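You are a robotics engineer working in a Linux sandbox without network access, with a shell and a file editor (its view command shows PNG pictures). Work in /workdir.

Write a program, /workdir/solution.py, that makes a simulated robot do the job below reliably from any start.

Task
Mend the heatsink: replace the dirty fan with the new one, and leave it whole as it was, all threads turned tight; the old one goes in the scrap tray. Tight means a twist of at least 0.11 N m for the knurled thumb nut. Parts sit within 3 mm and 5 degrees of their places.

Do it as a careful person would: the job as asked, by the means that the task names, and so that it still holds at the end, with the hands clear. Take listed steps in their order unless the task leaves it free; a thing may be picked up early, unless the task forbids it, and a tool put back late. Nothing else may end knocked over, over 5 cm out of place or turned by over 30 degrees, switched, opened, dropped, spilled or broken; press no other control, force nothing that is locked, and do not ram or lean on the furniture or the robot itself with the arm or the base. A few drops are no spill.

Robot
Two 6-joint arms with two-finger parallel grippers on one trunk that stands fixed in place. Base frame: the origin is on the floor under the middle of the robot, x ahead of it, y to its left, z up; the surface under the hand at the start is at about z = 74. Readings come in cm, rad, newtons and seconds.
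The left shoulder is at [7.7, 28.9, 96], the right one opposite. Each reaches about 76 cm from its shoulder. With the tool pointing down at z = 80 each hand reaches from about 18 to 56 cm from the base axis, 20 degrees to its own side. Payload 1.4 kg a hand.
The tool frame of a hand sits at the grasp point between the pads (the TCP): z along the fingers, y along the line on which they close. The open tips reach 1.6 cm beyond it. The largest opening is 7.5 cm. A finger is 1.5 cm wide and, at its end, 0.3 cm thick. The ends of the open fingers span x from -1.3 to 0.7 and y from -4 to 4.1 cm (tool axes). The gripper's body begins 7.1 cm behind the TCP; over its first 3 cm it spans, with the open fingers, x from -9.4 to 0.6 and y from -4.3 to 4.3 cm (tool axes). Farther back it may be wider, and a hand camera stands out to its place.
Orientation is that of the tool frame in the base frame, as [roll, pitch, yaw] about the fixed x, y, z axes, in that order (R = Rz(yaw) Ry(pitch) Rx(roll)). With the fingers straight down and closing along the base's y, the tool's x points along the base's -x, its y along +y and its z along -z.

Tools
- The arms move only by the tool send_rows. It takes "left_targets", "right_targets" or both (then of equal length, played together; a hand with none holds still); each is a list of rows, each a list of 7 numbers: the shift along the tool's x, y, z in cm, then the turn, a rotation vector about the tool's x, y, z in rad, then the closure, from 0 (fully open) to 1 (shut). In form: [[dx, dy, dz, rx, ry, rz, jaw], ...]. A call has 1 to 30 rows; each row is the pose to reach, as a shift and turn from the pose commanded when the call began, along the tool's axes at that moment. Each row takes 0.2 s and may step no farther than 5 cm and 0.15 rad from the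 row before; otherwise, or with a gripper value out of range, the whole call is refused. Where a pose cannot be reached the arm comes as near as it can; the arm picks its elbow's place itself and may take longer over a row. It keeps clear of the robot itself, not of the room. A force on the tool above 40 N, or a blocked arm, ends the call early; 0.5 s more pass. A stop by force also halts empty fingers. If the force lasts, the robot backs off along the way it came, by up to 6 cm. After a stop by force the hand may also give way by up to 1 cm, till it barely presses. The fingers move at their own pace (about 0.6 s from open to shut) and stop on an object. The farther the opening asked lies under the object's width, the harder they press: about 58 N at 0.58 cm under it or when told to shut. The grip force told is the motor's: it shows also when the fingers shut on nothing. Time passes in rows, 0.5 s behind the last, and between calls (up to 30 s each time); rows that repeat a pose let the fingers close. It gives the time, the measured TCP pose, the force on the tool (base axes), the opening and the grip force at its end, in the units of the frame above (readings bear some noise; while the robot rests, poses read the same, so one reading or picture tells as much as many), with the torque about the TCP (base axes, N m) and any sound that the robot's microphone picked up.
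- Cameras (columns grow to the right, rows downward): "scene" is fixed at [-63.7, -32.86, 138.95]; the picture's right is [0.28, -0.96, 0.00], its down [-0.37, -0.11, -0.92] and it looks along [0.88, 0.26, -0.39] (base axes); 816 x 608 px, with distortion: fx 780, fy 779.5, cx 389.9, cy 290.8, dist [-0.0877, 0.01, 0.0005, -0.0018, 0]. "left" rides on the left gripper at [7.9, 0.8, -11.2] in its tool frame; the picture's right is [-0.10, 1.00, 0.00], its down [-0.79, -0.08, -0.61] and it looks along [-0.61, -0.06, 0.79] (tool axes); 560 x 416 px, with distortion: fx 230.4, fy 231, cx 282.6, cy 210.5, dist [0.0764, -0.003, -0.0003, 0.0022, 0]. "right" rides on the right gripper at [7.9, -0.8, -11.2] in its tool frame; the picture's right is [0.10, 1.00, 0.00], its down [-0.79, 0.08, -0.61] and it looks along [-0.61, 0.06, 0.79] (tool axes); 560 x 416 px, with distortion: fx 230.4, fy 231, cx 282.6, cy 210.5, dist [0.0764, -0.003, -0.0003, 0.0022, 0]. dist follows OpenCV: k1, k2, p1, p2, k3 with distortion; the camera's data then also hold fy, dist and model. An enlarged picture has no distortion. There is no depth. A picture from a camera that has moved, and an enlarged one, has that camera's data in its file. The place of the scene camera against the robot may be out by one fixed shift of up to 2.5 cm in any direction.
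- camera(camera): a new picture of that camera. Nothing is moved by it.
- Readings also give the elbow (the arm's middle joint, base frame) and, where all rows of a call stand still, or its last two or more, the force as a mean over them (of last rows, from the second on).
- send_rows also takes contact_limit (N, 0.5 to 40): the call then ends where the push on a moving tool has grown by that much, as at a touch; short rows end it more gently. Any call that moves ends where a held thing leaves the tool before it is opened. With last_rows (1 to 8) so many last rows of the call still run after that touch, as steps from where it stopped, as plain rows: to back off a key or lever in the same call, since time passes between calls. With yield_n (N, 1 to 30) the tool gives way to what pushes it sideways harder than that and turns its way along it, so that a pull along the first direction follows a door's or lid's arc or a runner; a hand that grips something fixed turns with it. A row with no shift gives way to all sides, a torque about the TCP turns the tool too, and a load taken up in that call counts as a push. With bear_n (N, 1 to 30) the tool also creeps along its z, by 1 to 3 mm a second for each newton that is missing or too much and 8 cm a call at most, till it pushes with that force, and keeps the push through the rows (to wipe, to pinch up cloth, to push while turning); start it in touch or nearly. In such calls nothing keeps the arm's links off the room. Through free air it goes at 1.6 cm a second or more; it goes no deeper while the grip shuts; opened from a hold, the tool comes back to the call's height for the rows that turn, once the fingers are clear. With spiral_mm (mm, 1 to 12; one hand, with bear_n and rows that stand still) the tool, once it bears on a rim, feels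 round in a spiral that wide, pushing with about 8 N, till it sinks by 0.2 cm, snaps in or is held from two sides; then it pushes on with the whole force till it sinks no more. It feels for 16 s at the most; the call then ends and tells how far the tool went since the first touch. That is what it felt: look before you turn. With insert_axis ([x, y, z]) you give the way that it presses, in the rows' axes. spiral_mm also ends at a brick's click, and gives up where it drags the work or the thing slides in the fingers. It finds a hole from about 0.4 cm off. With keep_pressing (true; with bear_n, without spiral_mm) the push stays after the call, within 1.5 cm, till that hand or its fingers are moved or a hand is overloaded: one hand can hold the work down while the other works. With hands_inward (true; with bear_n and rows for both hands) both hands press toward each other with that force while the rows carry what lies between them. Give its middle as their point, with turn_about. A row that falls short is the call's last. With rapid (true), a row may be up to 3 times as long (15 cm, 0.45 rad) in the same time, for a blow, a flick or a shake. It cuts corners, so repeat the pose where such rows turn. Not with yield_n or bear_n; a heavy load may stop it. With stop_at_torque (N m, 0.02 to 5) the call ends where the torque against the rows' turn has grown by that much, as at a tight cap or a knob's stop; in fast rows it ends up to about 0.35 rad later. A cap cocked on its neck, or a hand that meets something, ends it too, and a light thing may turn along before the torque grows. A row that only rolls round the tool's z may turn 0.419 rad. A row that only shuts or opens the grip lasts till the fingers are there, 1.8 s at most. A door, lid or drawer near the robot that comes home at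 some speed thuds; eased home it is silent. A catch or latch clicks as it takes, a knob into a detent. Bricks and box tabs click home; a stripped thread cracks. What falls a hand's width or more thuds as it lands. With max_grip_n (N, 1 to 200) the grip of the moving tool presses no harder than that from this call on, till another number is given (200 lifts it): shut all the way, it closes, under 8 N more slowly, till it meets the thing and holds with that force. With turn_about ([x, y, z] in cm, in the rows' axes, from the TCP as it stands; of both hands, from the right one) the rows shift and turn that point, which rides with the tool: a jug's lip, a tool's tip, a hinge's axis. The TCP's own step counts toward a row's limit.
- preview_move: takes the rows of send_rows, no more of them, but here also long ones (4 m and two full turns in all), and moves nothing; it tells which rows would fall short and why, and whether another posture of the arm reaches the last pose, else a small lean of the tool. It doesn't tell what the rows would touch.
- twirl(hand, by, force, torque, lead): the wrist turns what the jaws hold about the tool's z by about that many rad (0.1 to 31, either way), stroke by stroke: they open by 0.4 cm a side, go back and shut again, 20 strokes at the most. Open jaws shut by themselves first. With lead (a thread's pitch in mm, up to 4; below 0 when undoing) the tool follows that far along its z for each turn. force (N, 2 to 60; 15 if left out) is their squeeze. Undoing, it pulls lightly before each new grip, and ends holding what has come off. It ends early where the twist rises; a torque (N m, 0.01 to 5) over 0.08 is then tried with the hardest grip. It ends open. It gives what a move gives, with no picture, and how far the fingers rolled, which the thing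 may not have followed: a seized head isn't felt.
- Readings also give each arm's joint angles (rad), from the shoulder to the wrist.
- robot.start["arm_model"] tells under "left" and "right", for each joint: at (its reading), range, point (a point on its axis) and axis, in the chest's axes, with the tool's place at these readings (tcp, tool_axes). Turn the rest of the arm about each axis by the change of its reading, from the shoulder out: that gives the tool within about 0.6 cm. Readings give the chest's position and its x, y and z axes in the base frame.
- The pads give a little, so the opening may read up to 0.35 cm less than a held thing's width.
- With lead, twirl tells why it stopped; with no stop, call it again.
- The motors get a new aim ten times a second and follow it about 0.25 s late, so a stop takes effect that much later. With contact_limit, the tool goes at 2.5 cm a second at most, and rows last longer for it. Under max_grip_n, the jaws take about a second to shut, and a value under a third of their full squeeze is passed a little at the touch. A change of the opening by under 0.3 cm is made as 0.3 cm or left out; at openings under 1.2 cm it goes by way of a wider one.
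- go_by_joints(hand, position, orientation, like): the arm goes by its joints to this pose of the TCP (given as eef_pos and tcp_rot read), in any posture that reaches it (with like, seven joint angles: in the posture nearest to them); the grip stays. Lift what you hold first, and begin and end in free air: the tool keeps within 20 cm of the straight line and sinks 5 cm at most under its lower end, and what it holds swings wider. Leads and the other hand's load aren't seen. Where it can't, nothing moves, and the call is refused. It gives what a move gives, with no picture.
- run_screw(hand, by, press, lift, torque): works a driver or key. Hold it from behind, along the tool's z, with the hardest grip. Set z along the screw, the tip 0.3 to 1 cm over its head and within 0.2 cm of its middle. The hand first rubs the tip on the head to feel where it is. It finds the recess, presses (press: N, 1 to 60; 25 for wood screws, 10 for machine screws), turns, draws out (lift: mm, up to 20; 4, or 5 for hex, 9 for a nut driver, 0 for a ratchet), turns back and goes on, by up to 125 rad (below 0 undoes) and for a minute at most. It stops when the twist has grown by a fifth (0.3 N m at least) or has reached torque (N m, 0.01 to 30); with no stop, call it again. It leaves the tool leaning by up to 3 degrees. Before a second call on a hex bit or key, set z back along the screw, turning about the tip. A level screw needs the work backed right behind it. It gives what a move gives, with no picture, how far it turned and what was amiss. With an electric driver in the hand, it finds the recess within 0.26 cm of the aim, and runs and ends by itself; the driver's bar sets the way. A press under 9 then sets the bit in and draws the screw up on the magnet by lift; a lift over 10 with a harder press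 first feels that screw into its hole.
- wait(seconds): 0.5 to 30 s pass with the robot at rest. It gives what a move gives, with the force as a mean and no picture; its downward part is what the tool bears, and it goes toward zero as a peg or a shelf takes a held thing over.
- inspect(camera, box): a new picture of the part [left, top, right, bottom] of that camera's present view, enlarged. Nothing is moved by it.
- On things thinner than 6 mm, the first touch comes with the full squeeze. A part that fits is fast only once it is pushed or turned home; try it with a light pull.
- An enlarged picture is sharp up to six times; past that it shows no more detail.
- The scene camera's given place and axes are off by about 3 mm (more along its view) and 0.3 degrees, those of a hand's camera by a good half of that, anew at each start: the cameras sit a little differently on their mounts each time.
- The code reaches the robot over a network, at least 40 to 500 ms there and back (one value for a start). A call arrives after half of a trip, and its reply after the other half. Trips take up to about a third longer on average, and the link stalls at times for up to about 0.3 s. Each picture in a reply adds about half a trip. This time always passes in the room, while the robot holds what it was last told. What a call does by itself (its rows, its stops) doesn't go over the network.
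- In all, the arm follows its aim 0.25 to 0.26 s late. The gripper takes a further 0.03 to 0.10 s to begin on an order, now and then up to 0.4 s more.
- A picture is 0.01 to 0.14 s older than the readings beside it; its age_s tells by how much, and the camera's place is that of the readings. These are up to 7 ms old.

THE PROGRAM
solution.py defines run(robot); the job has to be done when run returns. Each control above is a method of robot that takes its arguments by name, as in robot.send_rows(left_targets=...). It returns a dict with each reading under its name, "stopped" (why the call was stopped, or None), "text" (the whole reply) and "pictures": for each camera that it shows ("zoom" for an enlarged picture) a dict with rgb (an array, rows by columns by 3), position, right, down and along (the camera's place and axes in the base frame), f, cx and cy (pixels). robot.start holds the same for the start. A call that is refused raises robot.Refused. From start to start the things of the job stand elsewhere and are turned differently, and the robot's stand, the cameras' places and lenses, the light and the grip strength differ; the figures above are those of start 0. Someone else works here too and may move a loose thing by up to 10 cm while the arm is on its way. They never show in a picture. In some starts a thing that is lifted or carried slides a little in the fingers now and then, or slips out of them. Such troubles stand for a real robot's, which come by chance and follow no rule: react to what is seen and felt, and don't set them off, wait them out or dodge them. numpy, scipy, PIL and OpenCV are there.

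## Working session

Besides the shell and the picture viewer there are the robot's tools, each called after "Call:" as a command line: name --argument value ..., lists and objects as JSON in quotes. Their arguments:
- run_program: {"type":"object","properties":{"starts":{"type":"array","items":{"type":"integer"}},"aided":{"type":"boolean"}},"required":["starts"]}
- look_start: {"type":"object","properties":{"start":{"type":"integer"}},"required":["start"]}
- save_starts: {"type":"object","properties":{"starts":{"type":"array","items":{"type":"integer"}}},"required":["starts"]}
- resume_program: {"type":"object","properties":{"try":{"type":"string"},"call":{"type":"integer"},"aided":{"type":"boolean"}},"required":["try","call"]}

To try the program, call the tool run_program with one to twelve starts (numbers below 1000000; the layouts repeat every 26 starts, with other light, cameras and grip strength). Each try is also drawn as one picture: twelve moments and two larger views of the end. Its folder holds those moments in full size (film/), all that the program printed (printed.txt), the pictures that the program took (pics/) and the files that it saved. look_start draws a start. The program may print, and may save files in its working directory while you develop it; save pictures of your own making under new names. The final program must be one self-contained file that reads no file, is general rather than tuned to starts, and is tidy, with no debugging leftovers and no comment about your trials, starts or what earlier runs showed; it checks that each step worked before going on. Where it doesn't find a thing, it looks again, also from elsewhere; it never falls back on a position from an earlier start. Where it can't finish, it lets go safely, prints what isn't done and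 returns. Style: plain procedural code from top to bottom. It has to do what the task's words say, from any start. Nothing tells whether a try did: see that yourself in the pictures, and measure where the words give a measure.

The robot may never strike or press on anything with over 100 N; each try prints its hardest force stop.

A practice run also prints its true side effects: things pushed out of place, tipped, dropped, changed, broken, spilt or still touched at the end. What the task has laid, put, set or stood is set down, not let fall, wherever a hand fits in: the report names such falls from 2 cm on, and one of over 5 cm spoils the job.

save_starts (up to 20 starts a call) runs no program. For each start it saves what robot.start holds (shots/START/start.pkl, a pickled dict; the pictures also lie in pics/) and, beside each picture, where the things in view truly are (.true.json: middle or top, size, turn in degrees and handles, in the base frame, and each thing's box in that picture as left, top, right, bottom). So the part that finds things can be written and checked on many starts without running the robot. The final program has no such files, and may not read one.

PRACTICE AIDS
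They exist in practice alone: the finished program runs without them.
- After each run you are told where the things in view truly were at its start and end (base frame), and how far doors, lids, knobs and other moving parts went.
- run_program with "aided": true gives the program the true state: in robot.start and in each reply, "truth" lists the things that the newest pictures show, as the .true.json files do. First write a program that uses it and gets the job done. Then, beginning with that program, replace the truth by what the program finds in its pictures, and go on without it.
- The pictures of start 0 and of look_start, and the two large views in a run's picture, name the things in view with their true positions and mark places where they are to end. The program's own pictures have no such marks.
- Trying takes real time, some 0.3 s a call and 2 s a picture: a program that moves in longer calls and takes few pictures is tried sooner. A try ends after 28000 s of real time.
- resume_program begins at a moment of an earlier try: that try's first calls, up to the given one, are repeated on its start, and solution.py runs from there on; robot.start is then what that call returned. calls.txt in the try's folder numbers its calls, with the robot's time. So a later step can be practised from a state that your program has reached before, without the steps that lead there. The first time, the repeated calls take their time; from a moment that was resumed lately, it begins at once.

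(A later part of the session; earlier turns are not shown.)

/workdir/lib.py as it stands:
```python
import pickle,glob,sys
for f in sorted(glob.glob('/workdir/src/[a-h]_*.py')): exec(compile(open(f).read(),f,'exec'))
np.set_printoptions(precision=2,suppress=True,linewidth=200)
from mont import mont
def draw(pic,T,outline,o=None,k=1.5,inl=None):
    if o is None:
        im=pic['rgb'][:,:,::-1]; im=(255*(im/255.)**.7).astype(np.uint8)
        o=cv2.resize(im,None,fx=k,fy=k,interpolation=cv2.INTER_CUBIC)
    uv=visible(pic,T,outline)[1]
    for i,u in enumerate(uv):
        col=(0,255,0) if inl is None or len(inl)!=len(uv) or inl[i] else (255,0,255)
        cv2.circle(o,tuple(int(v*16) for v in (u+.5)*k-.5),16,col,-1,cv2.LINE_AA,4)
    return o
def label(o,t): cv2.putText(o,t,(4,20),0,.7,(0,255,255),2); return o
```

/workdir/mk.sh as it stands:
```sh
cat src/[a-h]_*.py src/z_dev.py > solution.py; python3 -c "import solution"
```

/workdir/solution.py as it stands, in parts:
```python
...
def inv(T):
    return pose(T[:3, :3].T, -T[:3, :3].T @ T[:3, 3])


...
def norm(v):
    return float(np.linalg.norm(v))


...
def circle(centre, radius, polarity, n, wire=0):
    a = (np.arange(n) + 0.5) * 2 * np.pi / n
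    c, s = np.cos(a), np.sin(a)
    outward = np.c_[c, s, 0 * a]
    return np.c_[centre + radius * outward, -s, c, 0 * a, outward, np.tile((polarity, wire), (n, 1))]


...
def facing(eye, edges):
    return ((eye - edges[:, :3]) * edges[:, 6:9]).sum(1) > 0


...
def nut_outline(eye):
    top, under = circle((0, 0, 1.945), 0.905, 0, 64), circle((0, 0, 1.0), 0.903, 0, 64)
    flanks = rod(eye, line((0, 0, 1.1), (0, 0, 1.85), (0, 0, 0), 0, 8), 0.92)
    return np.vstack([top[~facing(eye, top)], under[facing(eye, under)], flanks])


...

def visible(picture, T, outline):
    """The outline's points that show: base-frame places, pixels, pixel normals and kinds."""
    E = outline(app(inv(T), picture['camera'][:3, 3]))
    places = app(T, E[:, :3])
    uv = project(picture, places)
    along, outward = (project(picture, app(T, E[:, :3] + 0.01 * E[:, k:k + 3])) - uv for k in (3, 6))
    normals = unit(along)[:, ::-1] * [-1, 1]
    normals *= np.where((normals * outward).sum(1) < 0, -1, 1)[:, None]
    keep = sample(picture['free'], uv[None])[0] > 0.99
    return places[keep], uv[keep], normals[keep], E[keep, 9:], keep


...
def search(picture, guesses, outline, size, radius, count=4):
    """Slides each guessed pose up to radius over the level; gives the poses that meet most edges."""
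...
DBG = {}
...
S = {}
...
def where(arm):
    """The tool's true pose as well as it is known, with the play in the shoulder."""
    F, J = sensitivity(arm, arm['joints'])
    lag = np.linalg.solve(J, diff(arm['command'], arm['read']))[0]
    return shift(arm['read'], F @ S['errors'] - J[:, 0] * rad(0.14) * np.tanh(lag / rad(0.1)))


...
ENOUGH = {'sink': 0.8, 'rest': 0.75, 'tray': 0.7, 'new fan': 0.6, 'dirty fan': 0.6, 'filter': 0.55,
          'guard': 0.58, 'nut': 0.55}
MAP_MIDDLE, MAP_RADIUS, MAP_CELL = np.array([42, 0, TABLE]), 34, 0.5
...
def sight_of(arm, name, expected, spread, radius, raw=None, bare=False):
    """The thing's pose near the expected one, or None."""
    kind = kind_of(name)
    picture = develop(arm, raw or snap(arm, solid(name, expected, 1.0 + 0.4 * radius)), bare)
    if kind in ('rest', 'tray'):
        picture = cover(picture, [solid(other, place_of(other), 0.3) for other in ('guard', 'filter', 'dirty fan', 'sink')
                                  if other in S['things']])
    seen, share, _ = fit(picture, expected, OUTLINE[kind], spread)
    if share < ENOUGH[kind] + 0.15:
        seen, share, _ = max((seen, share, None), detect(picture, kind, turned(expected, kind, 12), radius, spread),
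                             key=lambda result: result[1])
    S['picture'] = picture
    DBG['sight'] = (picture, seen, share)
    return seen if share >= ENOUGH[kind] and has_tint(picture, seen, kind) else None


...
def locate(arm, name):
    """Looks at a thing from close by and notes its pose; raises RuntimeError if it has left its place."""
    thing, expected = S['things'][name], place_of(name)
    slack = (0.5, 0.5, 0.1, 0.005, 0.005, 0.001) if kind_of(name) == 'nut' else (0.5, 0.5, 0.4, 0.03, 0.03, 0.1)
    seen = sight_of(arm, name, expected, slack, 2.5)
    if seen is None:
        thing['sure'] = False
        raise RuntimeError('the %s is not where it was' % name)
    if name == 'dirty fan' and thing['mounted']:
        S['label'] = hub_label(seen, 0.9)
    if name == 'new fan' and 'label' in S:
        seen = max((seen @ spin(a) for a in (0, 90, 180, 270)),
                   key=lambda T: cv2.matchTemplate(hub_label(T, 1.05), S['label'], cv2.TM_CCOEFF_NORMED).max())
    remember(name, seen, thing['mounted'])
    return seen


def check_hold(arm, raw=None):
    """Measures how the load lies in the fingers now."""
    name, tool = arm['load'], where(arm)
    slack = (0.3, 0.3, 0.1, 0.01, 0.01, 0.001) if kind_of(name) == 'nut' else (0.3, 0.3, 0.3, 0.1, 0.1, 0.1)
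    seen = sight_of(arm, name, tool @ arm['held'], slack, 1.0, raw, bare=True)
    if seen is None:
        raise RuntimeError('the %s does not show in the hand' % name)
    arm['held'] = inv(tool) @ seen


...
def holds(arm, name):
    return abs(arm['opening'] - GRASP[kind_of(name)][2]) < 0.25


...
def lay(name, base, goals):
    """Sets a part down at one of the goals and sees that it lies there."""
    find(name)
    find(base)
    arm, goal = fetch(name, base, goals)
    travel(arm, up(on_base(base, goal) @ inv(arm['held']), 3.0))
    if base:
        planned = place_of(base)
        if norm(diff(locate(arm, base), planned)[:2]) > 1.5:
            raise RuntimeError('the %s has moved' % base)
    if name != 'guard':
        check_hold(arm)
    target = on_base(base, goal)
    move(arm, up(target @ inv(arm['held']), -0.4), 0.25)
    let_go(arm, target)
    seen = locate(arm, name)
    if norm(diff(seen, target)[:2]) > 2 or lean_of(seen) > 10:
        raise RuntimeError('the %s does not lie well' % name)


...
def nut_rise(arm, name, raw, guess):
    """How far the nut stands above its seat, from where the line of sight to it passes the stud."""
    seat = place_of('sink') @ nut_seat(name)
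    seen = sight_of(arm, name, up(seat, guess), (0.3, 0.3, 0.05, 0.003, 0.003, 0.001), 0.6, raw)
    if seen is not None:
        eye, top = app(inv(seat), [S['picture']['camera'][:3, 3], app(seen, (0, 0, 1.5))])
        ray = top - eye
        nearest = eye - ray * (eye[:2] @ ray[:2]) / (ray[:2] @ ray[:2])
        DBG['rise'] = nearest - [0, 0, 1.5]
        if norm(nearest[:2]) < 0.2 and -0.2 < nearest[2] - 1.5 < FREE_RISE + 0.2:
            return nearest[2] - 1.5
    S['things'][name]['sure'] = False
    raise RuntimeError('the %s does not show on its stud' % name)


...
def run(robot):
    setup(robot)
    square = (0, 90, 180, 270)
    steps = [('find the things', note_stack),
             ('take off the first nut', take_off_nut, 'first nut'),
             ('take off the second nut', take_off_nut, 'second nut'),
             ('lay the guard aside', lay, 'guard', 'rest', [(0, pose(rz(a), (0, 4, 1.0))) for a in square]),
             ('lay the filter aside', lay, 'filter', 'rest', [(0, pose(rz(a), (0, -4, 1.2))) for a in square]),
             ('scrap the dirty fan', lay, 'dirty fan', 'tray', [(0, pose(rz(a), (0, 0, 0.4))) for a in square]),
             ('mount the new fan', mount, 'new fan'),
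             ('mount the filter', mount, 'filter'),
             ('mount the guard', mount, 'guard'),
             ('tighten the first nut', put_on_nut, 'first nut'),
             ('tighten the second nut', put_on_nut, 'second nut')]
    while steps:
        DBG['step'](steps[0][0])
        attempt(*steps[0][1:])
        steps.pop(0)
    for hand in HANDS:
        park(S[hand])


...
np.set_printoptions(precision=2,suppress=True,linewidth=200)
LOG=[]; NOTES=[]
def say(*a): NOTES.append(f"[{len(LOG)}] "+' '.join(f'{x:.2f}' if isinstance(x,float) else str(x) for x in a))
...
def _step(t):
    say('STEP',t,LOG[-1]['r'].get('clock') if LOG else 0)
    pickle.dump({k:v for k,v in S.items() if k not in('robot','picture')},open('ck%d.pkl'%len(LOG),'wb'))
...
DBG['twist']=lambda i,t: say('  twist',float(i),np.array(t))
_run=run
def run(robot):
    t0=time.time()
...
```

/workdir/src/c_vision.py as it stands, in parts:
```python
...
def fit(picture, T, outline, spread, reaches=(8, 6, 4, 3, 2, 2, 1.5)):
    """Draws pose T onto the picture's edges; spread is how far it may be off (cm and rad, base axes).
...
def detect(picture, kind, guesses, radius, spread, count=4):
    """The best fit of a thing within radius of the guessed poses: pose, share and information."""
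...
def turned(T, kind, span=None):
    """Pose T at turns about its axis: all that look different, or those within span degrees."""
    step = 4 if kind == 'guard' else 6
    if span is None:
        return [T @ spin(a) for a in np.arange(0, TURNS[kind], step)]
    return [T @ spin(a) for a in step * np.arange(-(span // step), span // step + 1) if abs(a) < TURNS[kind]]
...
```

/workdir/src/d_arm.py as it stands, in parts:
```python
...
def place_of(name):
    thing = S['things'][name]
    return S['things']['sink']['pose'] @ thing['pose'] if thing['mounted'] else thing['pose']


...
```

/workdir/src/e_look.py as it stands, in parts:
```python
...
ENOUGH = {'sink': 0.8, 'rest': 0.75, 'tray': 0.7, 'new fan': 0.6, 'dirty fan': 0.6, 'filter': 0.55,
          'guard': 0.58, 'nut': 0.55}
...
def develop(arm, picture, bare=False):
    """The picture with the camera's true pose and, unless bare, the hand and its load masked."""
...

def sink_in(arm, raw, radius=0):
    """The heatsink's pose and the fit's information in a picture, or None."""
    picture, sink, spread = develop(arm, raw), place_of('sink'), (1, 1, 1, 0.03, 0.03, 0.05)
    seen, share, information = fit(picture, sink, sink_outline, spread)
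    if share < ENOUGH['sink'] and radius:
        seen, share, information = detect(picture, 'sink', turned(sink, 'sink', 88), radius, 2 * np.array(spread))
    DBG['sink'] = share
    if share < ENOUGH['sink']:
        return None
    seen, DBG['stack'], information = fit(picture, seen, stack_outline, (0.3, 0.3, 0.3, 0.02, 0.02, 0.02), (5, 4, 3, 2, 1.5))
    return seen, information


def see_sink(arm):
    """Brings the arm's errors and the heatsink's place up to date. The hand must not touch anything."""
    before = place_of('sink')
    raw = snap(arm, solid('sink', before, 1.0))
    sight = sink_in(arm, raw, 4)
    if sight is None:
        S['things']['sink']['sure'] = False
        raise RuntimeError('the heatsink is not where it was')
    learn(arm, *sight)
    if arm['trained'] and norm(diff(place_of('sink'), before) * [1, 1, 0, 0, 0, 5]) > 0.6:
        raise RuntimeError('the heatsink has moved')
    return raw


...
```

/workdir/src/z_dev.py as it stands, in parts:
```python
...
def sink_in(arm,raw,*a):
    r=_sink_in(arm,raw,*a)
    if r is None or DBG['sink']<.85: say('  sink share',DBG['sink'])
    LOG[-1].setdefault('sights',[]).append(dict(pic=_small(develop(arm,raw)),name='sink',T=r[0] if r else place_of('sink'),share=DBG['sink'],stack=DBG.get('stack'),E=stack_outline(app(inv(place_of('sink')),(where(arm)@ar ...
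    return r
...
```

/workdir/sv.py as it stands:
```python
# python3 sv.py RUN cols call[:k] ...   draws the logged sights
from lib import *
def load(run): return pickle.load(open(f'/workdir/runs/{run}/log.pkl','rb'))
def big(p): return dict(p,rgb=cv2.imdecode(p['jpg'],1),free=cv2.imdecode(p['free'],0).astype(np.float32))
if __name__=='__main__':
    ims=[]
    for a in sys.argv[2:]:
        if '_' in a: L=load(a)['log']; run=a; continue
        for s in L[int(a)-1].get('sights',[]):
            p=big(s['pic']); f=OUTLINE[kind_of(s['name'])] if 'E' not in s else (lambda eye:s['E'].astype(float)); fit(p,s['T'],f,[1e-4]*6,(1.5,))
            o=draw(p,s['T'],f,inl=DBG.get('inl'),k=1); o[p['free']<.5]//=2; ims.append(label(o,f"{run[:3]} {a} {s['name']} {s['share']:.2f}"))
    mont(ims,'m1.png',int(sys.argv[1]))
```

```bash
cd /workdir; cat > ed.py <<'E'
def sub(f,a,b):
    f='/workdir/src/'+[n for n in __import__('os').listdir('/workdir/src') if n.startswith(f)][0]
    s=open(f).read(); assert s.count(a)==1,(f,a,s.count(a)); open(f,'w').write(s.replace(a,b))
E
python3 - <<'E'
from ed import sub
sub('b','''    top, under = circle((0, 0, 1.945), 0.905, 0, 64), circle((0, 0, 1.0), 0.903, 0, 64)
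''','''    top, under, rim = circle((0, 0, 1.945), 0.905, 0, 64), circle((0, 0, 1.0), 0.903, 0, 64), circle((0, 0, 2.04), 0.83, 0, 48)
''')
sub('b','under[facing(eye, under)], flanks])','under[facing(eye, under)], rim[facing(eye, rim)], flanks])')
sub('c','''def visible(''','''def shrunk(picture, k):
    """An undistorted picture at k times its size."""
    M, size = np.float32([[k, 0, (k - 1) / 2], [0, k, (k - 1) / 2]]), tuple(int(k * n) for n in picture['free'].shape[::-1])
    return dict(picture, rgb=cv2.warpAffine(cv2.GaussianBlur(picture['rgb'], (0, 0), 0.35 / k), M, size),
                free=cv2.warpAffine(picture['free'], M, size), **{key: k * picture[key] for key in ('f', 'cx', 'cy')})


def visible(''')
sub('e','''    if kind in ('rest', 'tray'):
''','''    if kind == 'nut':
        picture = shrunk(picture, min(1, 22 * norm(picture['camera'][:3, 3] - expected[:3, 3]) / picture['f']))
    if kind in ('rest', 'tray'):
''')
sub('e',"'nut': 0.55}","'nut': 0.45}")
sub('e','''    """Measures how the load lies in the fingers now."""
    name, tool = arm['load'], where(arm)
''','''    """Measures how the load lies in the fingers now, if it stands out from its background."""
    name, tool = arm['load'], where(arm)
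    if not holds(arm, name):
        raise RuntimeError('the %s has left the fingers' % name)
''')
sub('e','''    if seen is None:
        raise RuntimeError('the %s does not show in the hand' % name)
    arm['held'] = inv(tool) @ seen
''','''    if seen is not None:
        arm['held'] = inv(tool) @ seen
''')
sub('f','''    if name != 'guard':
        check_hold(arm)
''','''    check_hold(arm)
''')
sub('h',"""    while steps:
""","""    del steps[:DBG.get('skip', 0)]
    while steps:
""")
sub('z',"""_run=run
""","""_setup=setup
def setup(robot):
    if 'RESUME' not in globals(): return _setup(robot)
    import base64,zlib
    S.update(pickle.loads(zlib.decompress(base64.b64decode(RESUME[0]))),robot=robot); LOG.extend({'r':{}} for _ in range(RESUME[1])); DBG['skip']=S['nstep']-1; S['nstep']-=1
_run=run
""")
sub('z',"""    say('STEP',t,""","""    S['nstep']=S.get('nstep',0)+1
    say('STEP',t,int(time.time()-T0),""")
sub('z',"LOG=[]; NOTES=[]","LOG=[]; NOTES=[]; T0=time.time()")
E
cat > rs.py <<'E'
# python3 rs.py RUN call : builds solution.py that resumes at that checkpoint
import sys,pickle,zlib,base64,os,numpy as np
os.system('sh mk.sh'); S=pickle.load(open(f'runs/{sys.argv[1]}/ck{sys.argv[2]}.pkl','rb'))
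for h in ('left','right'): S[h]['lens']=dict(S[h]['lens'],rgb=np.zeros_like(S[h]['lens']['rgb']))
open('solution.py','a').write('RESUME=(%r,%s)\n'%(base64.b64encode(zlib.compress(pickle.dumps(S))).decode(),sys.argv[2]))
E
cat > nt.py <<'E'
# python3 nt.py RUNPREFIX [pattern] : short notes
import sys,glob,re
for d in sorted(glob.glob('runs/'+sys.argv[1]+'*')):
    print('==',d)
    for l in open(d+'/notes.txt'):
        if re.search(sys.argv[2] if len(sys.argv)>2 else 'STEP|MISHAP|CRASH|Error|END|lift|peck|twist|sight|plan',l): print(re.sub(r' +',' ',l.rstrip())[:170])
E
sh mk.sh
```

```text
Traceback (most recent call last):
  File "<string>", line 1, in <module>
    import solution
  File "/workdir/solution.py", line 4, in <module>
    from scipy.spatial.transform import Rotation
    from ._kdtree import *
    from ._ckdtree import cKDTree, cKDTreeNode  # type: ignore[import-not-found]
    ^^^^^^^^^^^^^^^^^^^^^^^^^^^^^^^^^^^^^^^^^^
  File "scipy/spatial/_ckdtree.pyx", line 11, in init scipy.spatial._ckdtree
    from ._base import *
    from ._sputils import (asmatrix, check_reshape_kwargs, check_shape,
                           get_sum_dtype, isdense, isscalarlike, _todata,
                           matrix, validateaxis, getdtype, is_pydata_spmatrix)
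    from scipy._lib._util import np_long, np_ulong
    from scipy._lib._array_api import (Array, array_namespace, is_lazy_array,
                                       is_numpy, is_marray, xp_result_device,
                                       xp_size, xp_result_type)
    from scipy._lib.array_api_compat import (
    ...<11 lines>...
    )
    from numpy import *  # noqa: F403  # pyright: ignore[reportWildcardImportFromLibrary]
    ^^^^^^^^^^^^^^^^^^^
  File "<frozen importlib._bootstrap>", line 1418, in _handle_fromlist
  File "<frozen importlib._bootstrap>", line 1420, in _handle_fromlist
    import numpy.testing as testing
    from ._private import extbuild
    import pathlib
    from ._local import *
    import ntpath
  File "<frozen importlib._bootstrap>", line 1360, in _find_and_load
  File "<frozen importlib._bootstrap>", line 1331, in _find_and_load_unlocked
  File "<frozen importlib._bootstrap>", line 935, in _load_unlocked
  File "<frozen importlib._bootstrap>", line 1176, in exec_module
  File "<frozen ntpath>", line 172, in <module>
  File "/workdir/nt.py", line 3, in <module>
    for d in sorted(glob.glob('runs/'+sys.argv[1]+'*')):
                                      ~~~~~~~~^^^
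IndexError: list index out of range
```

Call:
run_program --starts '[3,1,20,10]'

```text
start 3: the program ran to its end; ended at 608 s after 253 calls; force stops 0; side effects: none; picture: runs/023_start3/film.png
truly, at the start (base frame, cm): new fan middle [22.9, -13.7, 75.2], turned 98.0 degrees; dust filter middle [41.7, -4.9, 82.6], turned -135.0 degrees; wire guard middle [41.7, -4.9, 83.4], turned -135.0 degrees; knurled thumb nut middle [41.7, -1.4, 84.1], turned -135.0 degrees; knurled thumb nut middle [41.7, -8.5, 84.1], turned -135.0 degrees; dirty fan middle [41.7, -4.9, 81.0], turned -135.0 degrees; cool scrap top [53.4, 9.6, 74.4], turned -135.0 degrees; ribbed parts rest middle [37.1, -23.0, 74.6], turned -135.0 degrees; copper heatsink middle [41.7, -4.9, 78.9], turned -135.0 degrees; brown parts box lid flap middle [24.0, -27.6, 74.1], turned to 0.0 degrees (shut 90.0, open 0.0); scrap tray middle [53.4, 9.6, 75.7], turned -135.0 degrees; brown parts box lid middle [17.5, -34.1, 74.1], turned to 0.0 degrees (shut 90.0, open 0.0); brown parts box left lid wing middle [10.2, -26.4, 74.1], turned to 0.0 degrees (shut 90.0, open 0.0); brown parts box right lid wing middle [25.3, -41.4, 74.1], turned to 0.0 degrees (shut 90.0, open 0.0); leaflet middle [69.7, -30.3, 87.3], turned -130.0 degrees
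truly, at the end (base frame, cm): new fan middle [22.9, -13.7, 75.2], turned 98.0 degrees; dust filter middle [41.7, -4.9, 82.6], turned -135.0 degrees; wire guard middle [41.7, -4.9, 83.4], turned -135.0 degrees; knurled thumb nut middle [27.5, -4.8, 75.0], turned 149.0 degrees; knurled thumb nut middle [31.0, -0.5, 75.0], turned -165.0 degrees; dirty fan middle [41.7, -4.9, 81.0], turned -135.0 degrees; cool scrap top [53.4, 9.6, 74.4], turned -135.0 degrees; copper heatsink middle [41.7, -5.0, 78.9], turned -135.0 degrees; ribbed parts rest middle [37.1, -23.0, 74.6], turned -135.0 degrees; scrap tray middle [53.4, 9.6, 75.7], turned -135.0 degrees; brown parts box lid flap middle [24.0, -27.6, 74.1], turned to 0.0 degrees (shut 90.0, open 0.0); brown parts box left lid wing middle [10.2, -26.4, 74.1], turned to 0.0 degrees (shut 90.0, open 0.0); brown parts box lid middle [17.5, -34.1, 74.1], turned to 0.0 degrees (shut 90.0, open 0.0); brown parts box right lid wing middle [25.3, -41.4, 74.1], turned to 0.0 degrees (shut 90.0, open 0.0); door middle [40.4, 75.8, 99.9], turned to 0.0 degrees (shut 0.0, open 100.0)
truly, parts that move: brown parts box lid flap turns from 90 (shut) to 0 (open) degrees: 0 at the start, 0 to 0 on the way, 0 at the end; brown parts box lid turns from 90 (shut) to 0 (open) degrees: 0 at the start, 0 to 0 on the way, 0 at the end; brown parts box left lid wing turns from 90 (shut) to 0 (open) degrees: 0 at the start, 0 to 0 on the way, 0 at the end; brown parts box right lid wing turns from 90 (shut) to 0 (open) degrees: 0 at the start, 0 to 0 on the way, 0 at the end; brown parts box back wall turns from 90 (shut) to 0 (open) degrees: -0 at the start, -0 to -0 on the way, -0 at the end; brown parts box right back ear turns from 90 (shut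) to 0 (open) degrees: 0 at the start, 0 to 0 on the way, 0 at the end; brown parts box right side turns from 90 (shut) to 0 (open) degrees: 0 at the start, 0 to 0 on the way, 0 at the end; door turns from 0 (shut) to 100 (open) degrees: 0 at the start, 0 to 0 on the way, 0 at the end
Trying again: the heatsink does not show
Trying again: the heatsink does not show
CRASH TypeError("can't multiply sequence by non-int of type 'numpy.bool'")

start 1: the program ran to its end; ended at 468 s after 231 calls; force stops 0; side effects: none; picture: runs/023_start1/film.png
truly, at the start (base frame, cm): new fan middle [29.9, 1.9, 75.2], turned 8.0 degrees; dust filter middle [48.8, 9.2, 82.6], turned -135.0 degrees; wire guard middle [48.8, 9.2, 83.4], turned -135.0 degrees; knurled thumb nut middle [48.8, 12.7, 84.1], turned -135.0 degrees; knurled thumb nut middle [48.8, 5.7, 84.1], turned -135.0 degrees; dirty fan middle [48.8, 9.2, 81.0], turned -135.0 degrees; cool scrap top [60.5, 23.7, 74.4], turned -135.0 degrees; brown parts box lid flap middle [31.1, -13.4, 74.1], turned to 0.0 degrees (shut 90.0, open 0.0); brown parts box left lid wing middle [17.3, -12.2, 74.1], turned to 0.0 degrees (shut 90.0, open 0.0); brown parts box lid middle [24.6, -20.0, 74.1], turned to 0.0 degrees (shut 90.0, open 0.0); ribbed parts rest middle [44.2, -8.8, 74.6], turned -135.0 degrees; copper heatsink middle [48.8, 9.2, 78.9], turned -135.0 degrees; brown parts box right lid wing middle [32.3, -27.3, 74.1], turned to 0.0 degrees (shut 90.0, open 0.0); brown parts box back wall middle [17.7, -26.8, 74.1], turned to -0.0 degrees (shut 90.0, open 0.0); brown parts box right back ear middle [26.0, -35.1, 74.1], turned to 0.0 degrees (shut 90.0, open 0.0); scrap tray middle [60.5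, 23.7, 75.7], turned -135.0 degrees
truly, at the end (base frame, cm): new fan middle [29.9, 1.9, 75.2], turned 8.0 degrees; dust filter middle [48.8, 9.2, 82.6], turned -135.0 degrees; wire guard middle [48.8, 9.2, 83.4], turned -135.0 degrees; knurled thumb nut middle [34.6, 10.5, 75.0], turned 148.0 degrees; knurled thumb nut middle [37.7, 3.6, 75.0], turned 149.0 degrees; dirty fan middle [48.8, 9.2, 81.0], turned -135.0 degrees; cool scrap top [60.5, 23.7, 74.4], turned -135.0 degrees; copper heatsink middle [48.8, 9.2, 78.9], turned -135.0 degrees; ribbed parts rest middle [44.2, -8.8, 74.6], turned -135.0 degrees; brown parts box lid flap middle [31.1, -13.4, 74.1], turned to 0.0 degrees (shut 90.0, open 0.0); brown parts box left lid wing middle [17.3, -12.2, 74.1], turned to 0.0 degrees (shut 90.0, open 0.0); brown parts box lid middle [24.6, -20.0, 74.1], turned to 0.0 degrees (shut 90.0, open 0.0); brown parts box right back ear middle [26.0, -35.1, 74.1], turned to 0.0 degrees (shut 90.0, open 0.0); leaflet middle [34.2, -57.5, 87.3], turned -135.0 degrees; brown parts box right side middle [18.8, -42.3, 74.1], turned to 0.0 degrees (shut 90.0, open 0.0); brown parts box right lid wing middle [32.3, -27.3, 74.1], turned to 0.0 degrees (shut 90.0, open 0.0)
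truly, parts that move: brown parts box lid flap turns from 90 (shut) to 0 (open) degrees: 0 at the start, 0 to 0 on the way, 0 at the end; brown parts box left lid wing turns from 90 (shut) to 0 (open) degrees: 0 at the start, 0 to 0 on the way, 0 at the end; brown parts box lid turns from 90 (shut) to 0 (open) degrees: 0 at the start, 0 to 0 on the way, 0 at the end; brown parts box right lid wing turns from 90 (shut) to 0 (open) degrees: 0 at the start, 0 to 0 on the way, 0 at the end; brown parts box back wall turns from 90 (shut) to 0 (open) degrees: -0 at the start, -0 to -0 on the way, -0 at the end; brown parts box right back ear turns from 90 (shut) to 0 (open) degrees: 0 at the start, 0 to 0 on the way, 0 at the end; brown parts box right side turns from 90 (shut) to 0 (open) degrees: 0 at the start, 0 to 0 on the way, 0 at the end
CRASH TypeError("can't multiply sequence by non-int of type 'numpy.bool'")

start 20: the program ran to its end; ended at 499 s after 225 calls; force stops 0; side effects: none; picture: runs/023_start20/film.png
truly, at the start (base frame, cm): new fan middle [27.8, -17.3, 75.2], turned -138.0 degrees; dust filter middle [45.3, -8.5, 82.6], turned -135.0 degrees; wire guard middle [45.3, -8.5, 83.4], turned -135.0 degrees; knurled thumb nut middle [45.3, -4.9, 84.1], turned -135.0 degrees; knurled thumb nut middle [45.3, -12.0, 84.1], turned -135.0 degrees; dirty fan middle [45.3, -8.5, 81.0], turned -135.0 degrees; cool scrap top [56.9, 6.0, 74.4], turned -135.0 degrees; brown parts box lid flap middle [27.6, -31.1, 74.1], turned to 0.0 degrees (shut 90.0, open 0.0); ribbed parts rest middle [40.7, -26.5, 74.6], turned -135.0 degrees; brown parts box lid middle [21.0, -37.6, 74.1], turned to 0.0 degrees (shut 90.0, open 0.0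); copper heatsink middle [45.3, -8.5, 78.9], turned -135.0 degrees; brown parts box left lid wing middle [13.7, -29.9, 74.1], turned to 0.0 degrees (shut 90.0, open 0.0); brown parts box right lid wing middle [28.8, -44.9, 74.1], turned to 0.0 degrees (shut 90.0, open 0.0); brown parts box back wall middle [14.2, -44.5, 74.1], turned to -0.0 degrees (shut 90.0, open 0.0); scrap tray middle [56.9, 6.0, 75.7], turned -135.0 degrees; brown parts box right back ear middle [22.4, -52.8, 74.1], turned to 0.0 degrees (shut 90.0, open 0.0)
truly, at the end (base frame, cm): new fan middle [27.8, -17.3, 75.2], turned -138.0 degrees; dust filter middle [45.2, -8.5, 82.6], turned -135.0 degrees; wire guard middle [45.2, -8.5, 83.4], turned -135.0 degrees; knurled thumb nut middle [30.8, -8.4, 75.0], turned 148.0 degrees; knurled thumb nut middle [36.2, -2.6, 75.0], turned -169.0 degrees; dirty fan middle [45.2, -8.5, 81.0], turned -135.0 degrees; cool scrap top [56.9, 6.0, 74.4], turned -135.0 degrees; copper heatsink middle [45.2, -8.5, 78.9], turned -135.0 degrees; scrap tray middle [56.9, 6.0, 75.7], turned -135.0 degrees; ribbed parts rest middle [40.7, -26.5, 74.6], turned -135.0 degrees; brown parts box lid flap middle [27.6, -31.1, 74.1], turned to 0.0 degrees (shut 90.0, open 0.0); brown parts box lid middle [21.0, -37.6, 74.1], turned to 0.0 degrees (shut 90.0, open 0.0); door middle [44.0, 72.3, 99.9], turned to 0.0 degrees (shut 0.0, open 100.0); brown parts box right lid wing middle [28.8, -44.9, 74.1], turned to 0.0 degrees (shut 90.0, open 0.0); leaflet middle [66.3, -35.6, 87.3], turned -138.0 degrees
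truly, parts that move: brown parts box lid flap turns from 90 (shut) to 0 (open) degrees: 0 at the start, 0 to 0 on the way, 0 at the end; brown parts box lid turns from 90 (shut) to 0 (open) degrees: 0 at the start, 0 to 0 on the way, 0 at the end; brown parts box left lid wing turns from 90 (shut) to 0 (open) degrees: 0 at the start, 0 to 0 on the way, 0 at the end; brown parts box right lid wing turns from 90 (shut) to 0 (open) degrees: 0 at the start, 0 to 0 on the way, 0 at the end; brown parts box back wall turns from 90 (shut) to 0 (open) degrees: -0 at the start, -0 to -0 on the way, -0 at the end; brown parts box right back ear turns from 90 (shut) to 0 (open) degrees: 0 at the start, 0 to 0 on the way, 0 at the end; door turns from 0 (shut) to 100 (open) degrees: 0 at the start, 0 to 0 on the way, 0 at the end
CRASH TypeError("can't multiply sequence by non-int of type 'numpy.bool'")

start 10: the program ran to its end; ended at 502 s after 229 calls; force stops 0; side effects: none; picture: runs/023_start10/film.png
truly, at the start (base frame, cm): new fan middle [30.5, 0.9, 75.2], turned 121.0 degrees; dust filter middle [45.3, 5.7, 82.6], turned -135.0 degrees; wire guard middle [45.3, 5.7, 83.4], turned -135.0 degrees; knurled thumb nut middle [45.3, 9.2, 84.1], turned -135.0 degrees; knurled thumb nut middle [45.3, 2.1, 84.1], turned -135.0 degrees; dirty fan middle [45.3, 5.7, 81.0], turned -135.0 degrees; cool scrap top [56.9, 20.2, 74.4], turned -135.0 degrees; brown parts box lid flap middle [27.6, -17.0, 74.1], turned to 0.0 degrees (shut 90.0, open 0.0); ribbed parts rest middle [40.7, -12.4, 74.6], turned -135.0 degrees; brown parts box left lid wing middle [13.7, -15.8, 74.1], turned to 0.0 degrees (shut 90.0, open 0.0); copper heatsink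 middle [45.3, 5.7, 78.9], turned -135.0 degrees; brown parts box lid middle [21.0, -23.5, 74.1], turned to 0.0 degrees (shut 90.0, open 0.0); brown parts box right lid wing middle [28.8, -30.8, 74.1], turned to 0.0 degrees (shut 90.0, open 0.0); brown parts box back wall middle [14.2, -30.4, 74.1], turned to -0.0 degrees (shut 90.0, open 0.0); scrap tray middle [56.9, 20.2, 75.7], turned -135.0 degrees; brown parts box right back ear middle [22.4, -38.7, 74.1], turned to 0.0 degrees (shut 90.0, open 0.0)
truly, at the end (base frame, cm): new fan middle [30.5, 0.9, 75.2], turned 121.0 degrees; dust filter middle [45.2, 5.7, 82.6], turned -135.0 degrees; wire guard middle [45.2, 5.7, 83.4], turned -135.0 degrees; knurled thumb nut middle [28.2, -6.5, 75.0], turned 105.0 degrees; knurled thumb nut middle [35.3, 10.3, 75.0], turned 110.0 degrees; dirty fan middle [45.3, 5.7, 81.0], turned -135.0 degrees; cool scrap top [56.9, 20.2, 74.4], turned -135.0 degrees; copper heatsink middle [45.3, 5.7, 78.9], turned -135.0 degrees; ribbed parts rest middle [40.7, -12.4, 74.6], turned -135.0 degrees; scrap tray middle [56.9, 20.2, 75.7], turned -135.0 degrees; brown parts box right back ear middle [22.4, -38.7, 74.1], turned to 0.0 degrees (shut 90.0, open 0.0); brown parts box right lid wing middle [28.8, -30.8, 74.1], turned to 0.0 degrees (shut 90.0, open 0.0); brown parts box lid flap middle [27.6, -17.0, 74.1], turned to 0.0 degrees (shut 90.0, open 0.0); leaflet middle [30.7, -61.1, 87.3], turned -135.0 degrees; brown parts box lid middle [21.0, -23.5, 74.1], turned to 0.0 degrees (shut 90.0, open 0.0); brown parts box back wall middle [14.2, -30.4, 74.1], turned to -0.0 degrees (shut 90.0, open 0.0)
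truly, parts that move: brown parts box lid flap turns from 90 (shut) to 0 (open) degrees: 0 at the start, 0 to 0 on the way, 0 at the end; brown parts box left lid wing turns from 90 (shut) to 0 (open) degrees: 0 at the start, 0 to 0 on the way, 0 at the end; brown parts box lid turns from 90 (shut) to 0 (open) degrees: 0 at the start, 0 to 0 on the way, 0 at the end; brown parts box right lid wing turns from 90 (shut) to 0 (open) degrees: 0 at the start, 0 to 0 on the way, 0 at the end; brown parts box back wall turns from 90 (shut) to 0 (open) degrees: -0 at the start, -0 to -0 on the way, -0 at the end; brown parts box right back ear turns from 90 (shut) to 0 (open) degrees: 0 at the start, 0 to 0 on the way, 0 at the end; brown parts box right side turns from 90 (shut) to 0 (open) degrees: 0 at the start, 0 to 0 on the way, 0 at the end
CRASH TypeError("can't multiply sequence by non-int of type 'numpy.bool'")
```

```bash
cd /workdir; python3 nt.py 023 'STEP|MISHAP|CRASH|Error|END'
```

```text
== runs/023_start1
[0] STEP find the things 0 0
[14] STEP take off the first nut 16 None
[130] STEP take off the second nut 385 None
[231] STEP lay the guard aside 864 None
[231] CRASH line 1327, in run
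TypeError: can't multiply sequence by non-int of type 'numpy.bool'
[231] END 864.21 14.50
== runs/023_start10
[0] STEP find the things 0 0
[14] STEP take off the first nut 16 None
[130] STEP take off the second nut 407 None
[229] STEP lay the guard aside 913 None
[229] CRASH line 1327, in run
TypeError: can't multiply sequence by non-int of type 'numpy.bool'
[229] END 912.97 15.19
== runs/023_start20
[0] STEP find the things 0 0
[14] STEP take off the first nut 17 None
[123] STEP take off the second nut 397 None
[225] STEP lay the guard aside 919 None
[225] CRASH line 1327, in run
TypeError: can't multiply sequence by non-int of type 'numpy.bool'
[225] END 919.00 14.61
== runs/023_start3
[0] STEP find the things 0 0
[14] STEP take off the first nut 19 None
[96] MISHAP RuntimeError: the heatsink does not show @ take_off_nut unscrew height_over_sink
[110] MISHAP RuntimeError: the heatsink does not show @ take_off_nut unscrew height_over_sink
[133] STEP take off the second nut 497 None
[253] STEP lay the guard aside 1062 None
[253] CRASH line 1327, in run
TypeError: can't multiply sequence by non-int of type 'numpy.bool'
[253] END 1062.56 17.28
```

```bash
cd /workdir; mv nt.py notes.py; rm -rf __pycache__; python3 - <<'E'
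from ed import sub
sub('f',"""                    grasps += [(cost + 0.5 * (not S[hand]['trained']), S[hand], grasp)] * (cost < 100)
""","""                    if cost < 100:
                        grasps.append((cost + 0.5 * (not S[hand]['trained']), S[hand], grasp))
""")
E
python3 notes.py 023 'lift|sight|share|plan' | cut -c1-110; python3 sv.py 3 023_start3 96 110 107
```

```text
== runs/023_start1
[99] lift -0.03
[110] lift -0.02
[121] lift 0.77
[123] plan first nut 0.02 left tilt 12 turn 3 goal [34. 10. 74.] 135
[126] sight first nut held 0.54 [ 2.56 -1.81 0.36 0.14 -0.28 0. ]
[130] sight first nut 0.76 [ 2.26 2.13 0.83 -0.05 -0. -0. ]
[209] lift 0.01
[222] lift 1.03
[224] plan second nut 0.60 left tilt 12 turn 1 goal [37. 3. 74.] 135
[227] sight second nut held 0.63 [ 0.57 -0.67 -0.74 -0.04 -0.07 0. ]
[231] sight second nut 0.77 [ 0.55 0.4 0.87 -0.04 0.06 -0. ]
[231] plan guard 0.60 left tilt 12 turn 13 goal [37. 3. 74.] 135
== runs/023_start10
[10] sink share 0.85
[109] lift 0.03
[121] lift 0.78
[123] plan first nut 0.15 left tilt 13 turn -22 goal [27.5 -6.5 74. ] 90
[126] sight first nut held 0.68 [-1.05 -1.47 1.58 -0.08 -0.09 0. ]
[130] sight first nut 0.79 [ 1.11 2.77 -0.91 0.04 0.05 -0. ]
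[209] lift 0.02
[220] lift 0.86
[222] plan second nut 0.53 left tilt 12 turn -56 goal [34.5 10.5 74. ] 90
[225] sight second nut held 0.64 [-1.45 -2.08 1.81 -0.34 0.08 -0. ]
[229] sight second nut 0.60 [ 0.82 3.1 -1.76 0.12 0.03 0. ]
[229] plan guard 0.53 left tilt 12 turn -34 goal [34.5 10.5 74. ] 90
== runs/023_start20
[103] lift 0.04
[114] lift 0.81
[116] plan first nut 0.12 right tilt 13 turn -17 goal [31. -8.5 74. ] 135
[119] sight first nut held 0.62 [ 0.62 -1.34 0.14 0.07 -0.03 -0. ]
[123] sight first nut 0.80 [ 0.51 -0.23 -0.16 -0.06 0.06 0. ]
[191] sink share 0.83
[191] lift -0.00
[205] lift 0.03
[214] sink share 0.85
[216] lift 0.81
[218] plan second nut 0.12 right tilt 12 turn 18 goal [36.5 -2.5 74. ] 180
[221] sight second nut held 0.61 [1.27 0.04 1.18 0.17 0.31 0. ]
[225] sight second nut 0.80 [-0.51 -1.12 -0.16 -0.05 0.02 0. ]
[225] plan guard 0.12 right tilt 12 turn 80 goal [36.5 -2.5 74. ] 180
== runs/023_start3
[96] sink share 0.00
[110] sink share 0.00
[124] lift 1.04
[126] plan first nut 0.05 left tilt 12 turn 7 goal [27.5 -5. 74. ] 135
[129] sight first nut held 0.56 [ 1.03 -1.76 0.25 0. -0.12 0. ]
[133] sight first nut 0.77 [ 2.46 -0.3 0.55 -0.07 0.06 0. ]
[219] lift 0.05
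[230] sink share 0.83
[230] lift 0.01
[244] sink share 0.85
[244] lift 0.65
[246] plan second nut 0.11 right tilt 13 turn 16 goal [31. -0.5 74. ] 180
[249] sight second nut held 0.50 [-0.47 -0.2 -0.44 -0.15 0.2 0. ]
[253] sight second nut 0.94 [-0.22 1.3 0.77 -0.07 0.08 -0. ]
[253] plan guard 0.11 right tilt 13 turn 84 goal [31. -0.5 74. ] 180
```

View /workdir/m1.png

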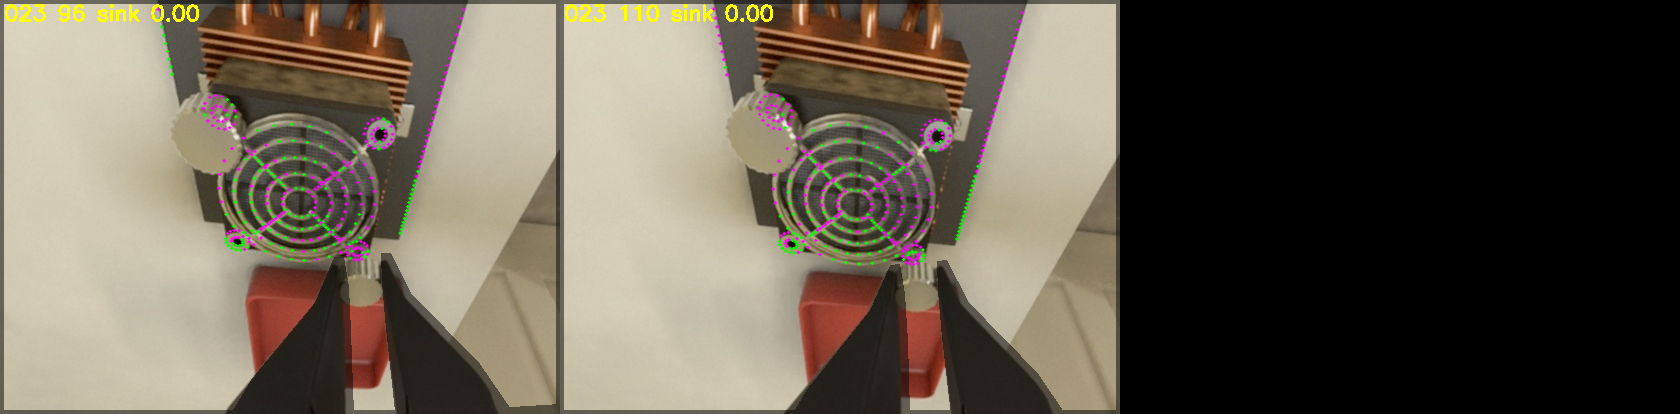

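```bash
cd /workdir; python3 - <<'E'
from ed import sub
import re
s=open('src/e_look.py').read()
a=s.index('def sink_in('); b=s.index('def see_sink(')
s=s[:a]+'''def sink_in(arm, raw, radius=0):
    """The heatsink's pose and the fit's information in a picture, or None."""
    picture, sink, spread = develop(arm, raw), place_of('sink'), np.array([1, 1, 1, 0.03, 0.03, 0.05])
    for wide in (False, True) if radius else (False,):
        rough, share, _ = (detect(picture, 'sink', turned(sink, 'sink', 88), radius, 2 * spread) if wide
                           else fit(picture, sink, sink_outline, spread))
        plain = share >= ENOUGH['sink']
        seen, whole, information = fit(picture, rough if plain else sink, stack_outline, 0.4 * spread,
                                       (5, 4, 3, 2, 1.5) if plain else (8, 6, 5, 4, 3, 2, 1.5))
        DBG['sink'], DBG['stack'] = share, whole
        if whole > (0.3 if plain else 0.6):
            return seen, information
    return None


'''+s[b:]
open('src/e_look.py','w').write(s)
sub('z',"say('  sink share',DBG['sink'])","say('  sink share',DBG['sink'],DBG['stack'])")
E
python3 rs.py 023_start1 231
```

```text
(no output)
```

Call:
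resume_program --try "023_start1" --call 231

```text
start 1: the program ran to its end; ended at 554 s after 54 calls; force stops 0; side effects: cool filter is still touched; picture: runs/024_start1/film.png
truly, at the start (base frame, cm): new fan middle [29.9, 1.9, 75.2], turned 8.0 degrees; dust filter middle [48.8, 9.2, 82.6], turned -135.0 degrees; wire guard middle [48.8, 9.2, 83.4], turned -135.0 degrees; knurled thumb nut middle [48.8, 12.7, 84.1], turned -135.0 degrees; knurled thumb nut middle [48.8, 5.7, 84.1], turned -135.0 degrees; dirty fan middle [48.8, 9.2, 81.0], turned -135.0 degrees; cool scrap top [60.5, 23.7, 74.4], turned -135.0 degrees; brown parts box lid flap middle [31.1, -13.4, 74.1], turned to 0.0 degrees (shut 90.0, open 0.0); brown parts box left lid wing middle [17.3, -12.2, 74.1], turned to 0.0 degrees (shut 90.0, open 0.0); brown parts box lid middle [24.6, -20.0, 74.1], turned to 0.0 degrees (shut 90.0, open 0.0); ribbed parts rest middle [44.2, -8.8, 74.6], turned -135.0 degrees; copper heatsink middle [48.8, 9.2, 78.9], turned -135.0 degrees; brown parts box right lid wing middle [32.3, -27.3, 74.1], turned to 0.0 degrees (shut 90.0, open 0.0); brown parts box back wall middle [17.7, -26.8, 74.1], turned to -0.0 degrees (shut 90.0, open 0.0); brown parts box right back ear middle [26.0, -35.1, 74.1], turned to 0.0 degrees (shut 90.0, open 0.0); scrap tray middle [60.5, 23.7, 75.7], turned -135.0 degrees
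truly, at the end (base frame, cm): new fan middle [29.9, 1.9, 75.2], turned 8.0 degrees; dust filter middle [43.9, -3.5, 85.6], turned -127.0 degrees; wire guard middle [41.3, -6.1, 75.4], turned -135.0 degrees; knurled thumb nut middle [34.6, 10.5, 75.0], turned 148.0 degrees; knurled thumb nut middle [37.7, 3.6, 75.0], turned 149.0 degrees; dirty fan middle [48.8, 9.2, 81.0], turned -135.0 degrees; cool scrap top [60.5, 23.7, 74.4], turned -135.0 degrees; ribbed parts rest middle [44.2, -8.8, 74.6], turned -135.0 degrees; copper heatsink middle [48.8, 9.2, 78.9], turned -135.0 degrees; brown parts box lid flap middle [31.1, -13.4, 74.1], turned to 0.0 degrees (shut 90.0, open 0.0); brown parts box lid middle [24.6, -20.0, 74.1], turned to 0.0 degrees (shut 90.0, open 0.0); brown parts box right lid wing middle [32.3, -27.3, 74.1], turned to 0.0 degrees (shut 90.0, open 0.0); brown parts box left lid wing middle [17.3, -12.2, 74.1], turned to 0.0 degrees (shut 90.0, open 0.0); brown parts box back wall middle [17.7, -26.8, 74.1], turned to -0.0 degrees (shut 90.0, open 0.0); brown parts box right back ear middle [26.0, -35.1, 74.1], turned to 0.0 degrees (shut 90.0, open 0.0); scrap tray middle [60.5, 23.7, 75.7], turned -135.0 degrees
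truly, parts that move: brown parts box lid flap turns from 90 (shut) to 0 (open) degrees: 0 at the start, 0 to 0 on the way, 0 at the end; brown parts box left lid wing turns from 90 (shut) to 0 (open) degrees: 0 at the start, 0 to 0 on the way, 0 at the end; brown parts box lid turns from 90 (shut) to 0 (open) degrees: 0 at the start, 0 to 0 on the way, 0 at the end; brown parts box right lid wing turns from 90 (shut) to 0 (open) degrees: 0 at the start, 0 to 0 on the way, 0 at the end; brown parts box back wall turns from 90 (shut) to 0 (open) degrees: -0 at the start, -0 to -0 on the way, -0 at the end; brown parts box right back ear turns from 90 (shut) to 0 (open) degrees: 0 at the start, 0 to 0 on the way, 0 at the end; brown parts box right side turns from 90 (shut) to 0 (open) degrees: 0 at the start, 0 to 0 on the way, 0 at the end
Trying again: the rest is not where it was
Trying again: left hand out of reach, approached as far as the arm can
Trying again: left hand out of reach, approached as far as the arm can
CRASH RuntimeError('left hand out of reach, approached as far as the arm can')
```

```bash
cd /workdir; python3 notes.py 024
```

```text
== runs/024_start1
[231] STEP lay the guard aside 657 None
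[231] plan guard 0.26 left tilt 7 turn 0 goal [0. 4. 1.] 0
[235] sight guard 0.83 [-0.2 0.08 -0.14 -0.12 0.13 -0.08]
[238] sight guard 0.79 [ 0.15 -0.11 0.08 0.01 -0.1 0. ]
[248] sight rest 0.99 [ 3.58 -1.99 1.16 -0.55 0.35 1.51]
[249] sight guard held 0.79 [ 0.02 -0.08 0.07 0.12 -0.25 0.18]
[253] sight guard 0.83 [-0.98 -1.16 0.03 -0.03 -0.03 -0.48]
[253] STEP lay the filter aside 691 None
[253] plan filter 1.53 left tilt 30 turn 1 goal [ 0. -4. 1.2] 0
[257] sight filter 0.80 [-0.07 0.06 0.22 0.04 -0.07 0.02]
[260] sight filter 0.76 [ 0.5 1.11 0.38 -0.06 -0.04 0.09]
[268] sight rest 0.00 [0. 0. 0. 0. 0. 0.]
[268] MISHAP RuntimeError: the rest is not where it was @ lay locate
[276] plan filter 0.01 left tilt 31 turn 1 goal [ 0. -4. 1.2] 0
[278] MISHAP RuntimeError: left hand out of reach, approached as far as the arm can @ lay travel send
[280] plan filter 0.01 left tilt 31 turn 1 goal [ 0. -4. 1.2] 0
[283] MISHAP RuntimeError: left hand out of reach, approached as far as the arm can @ lay travel send
[285] CRASH ion.py", line 1330, in run
 say('MISHAP',traceback.format_exc().strip().split('\n')[-1][:150],'@',' '.join(f.name for f in traceback.extract_tb(__import__('sys').exc_info()[2])[1:])); _recover()
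 raise RuntimeError(trouble)
RuntimeError: left hand out of reach, approached as far as the arm can
[285] END 117.29 6.61
```

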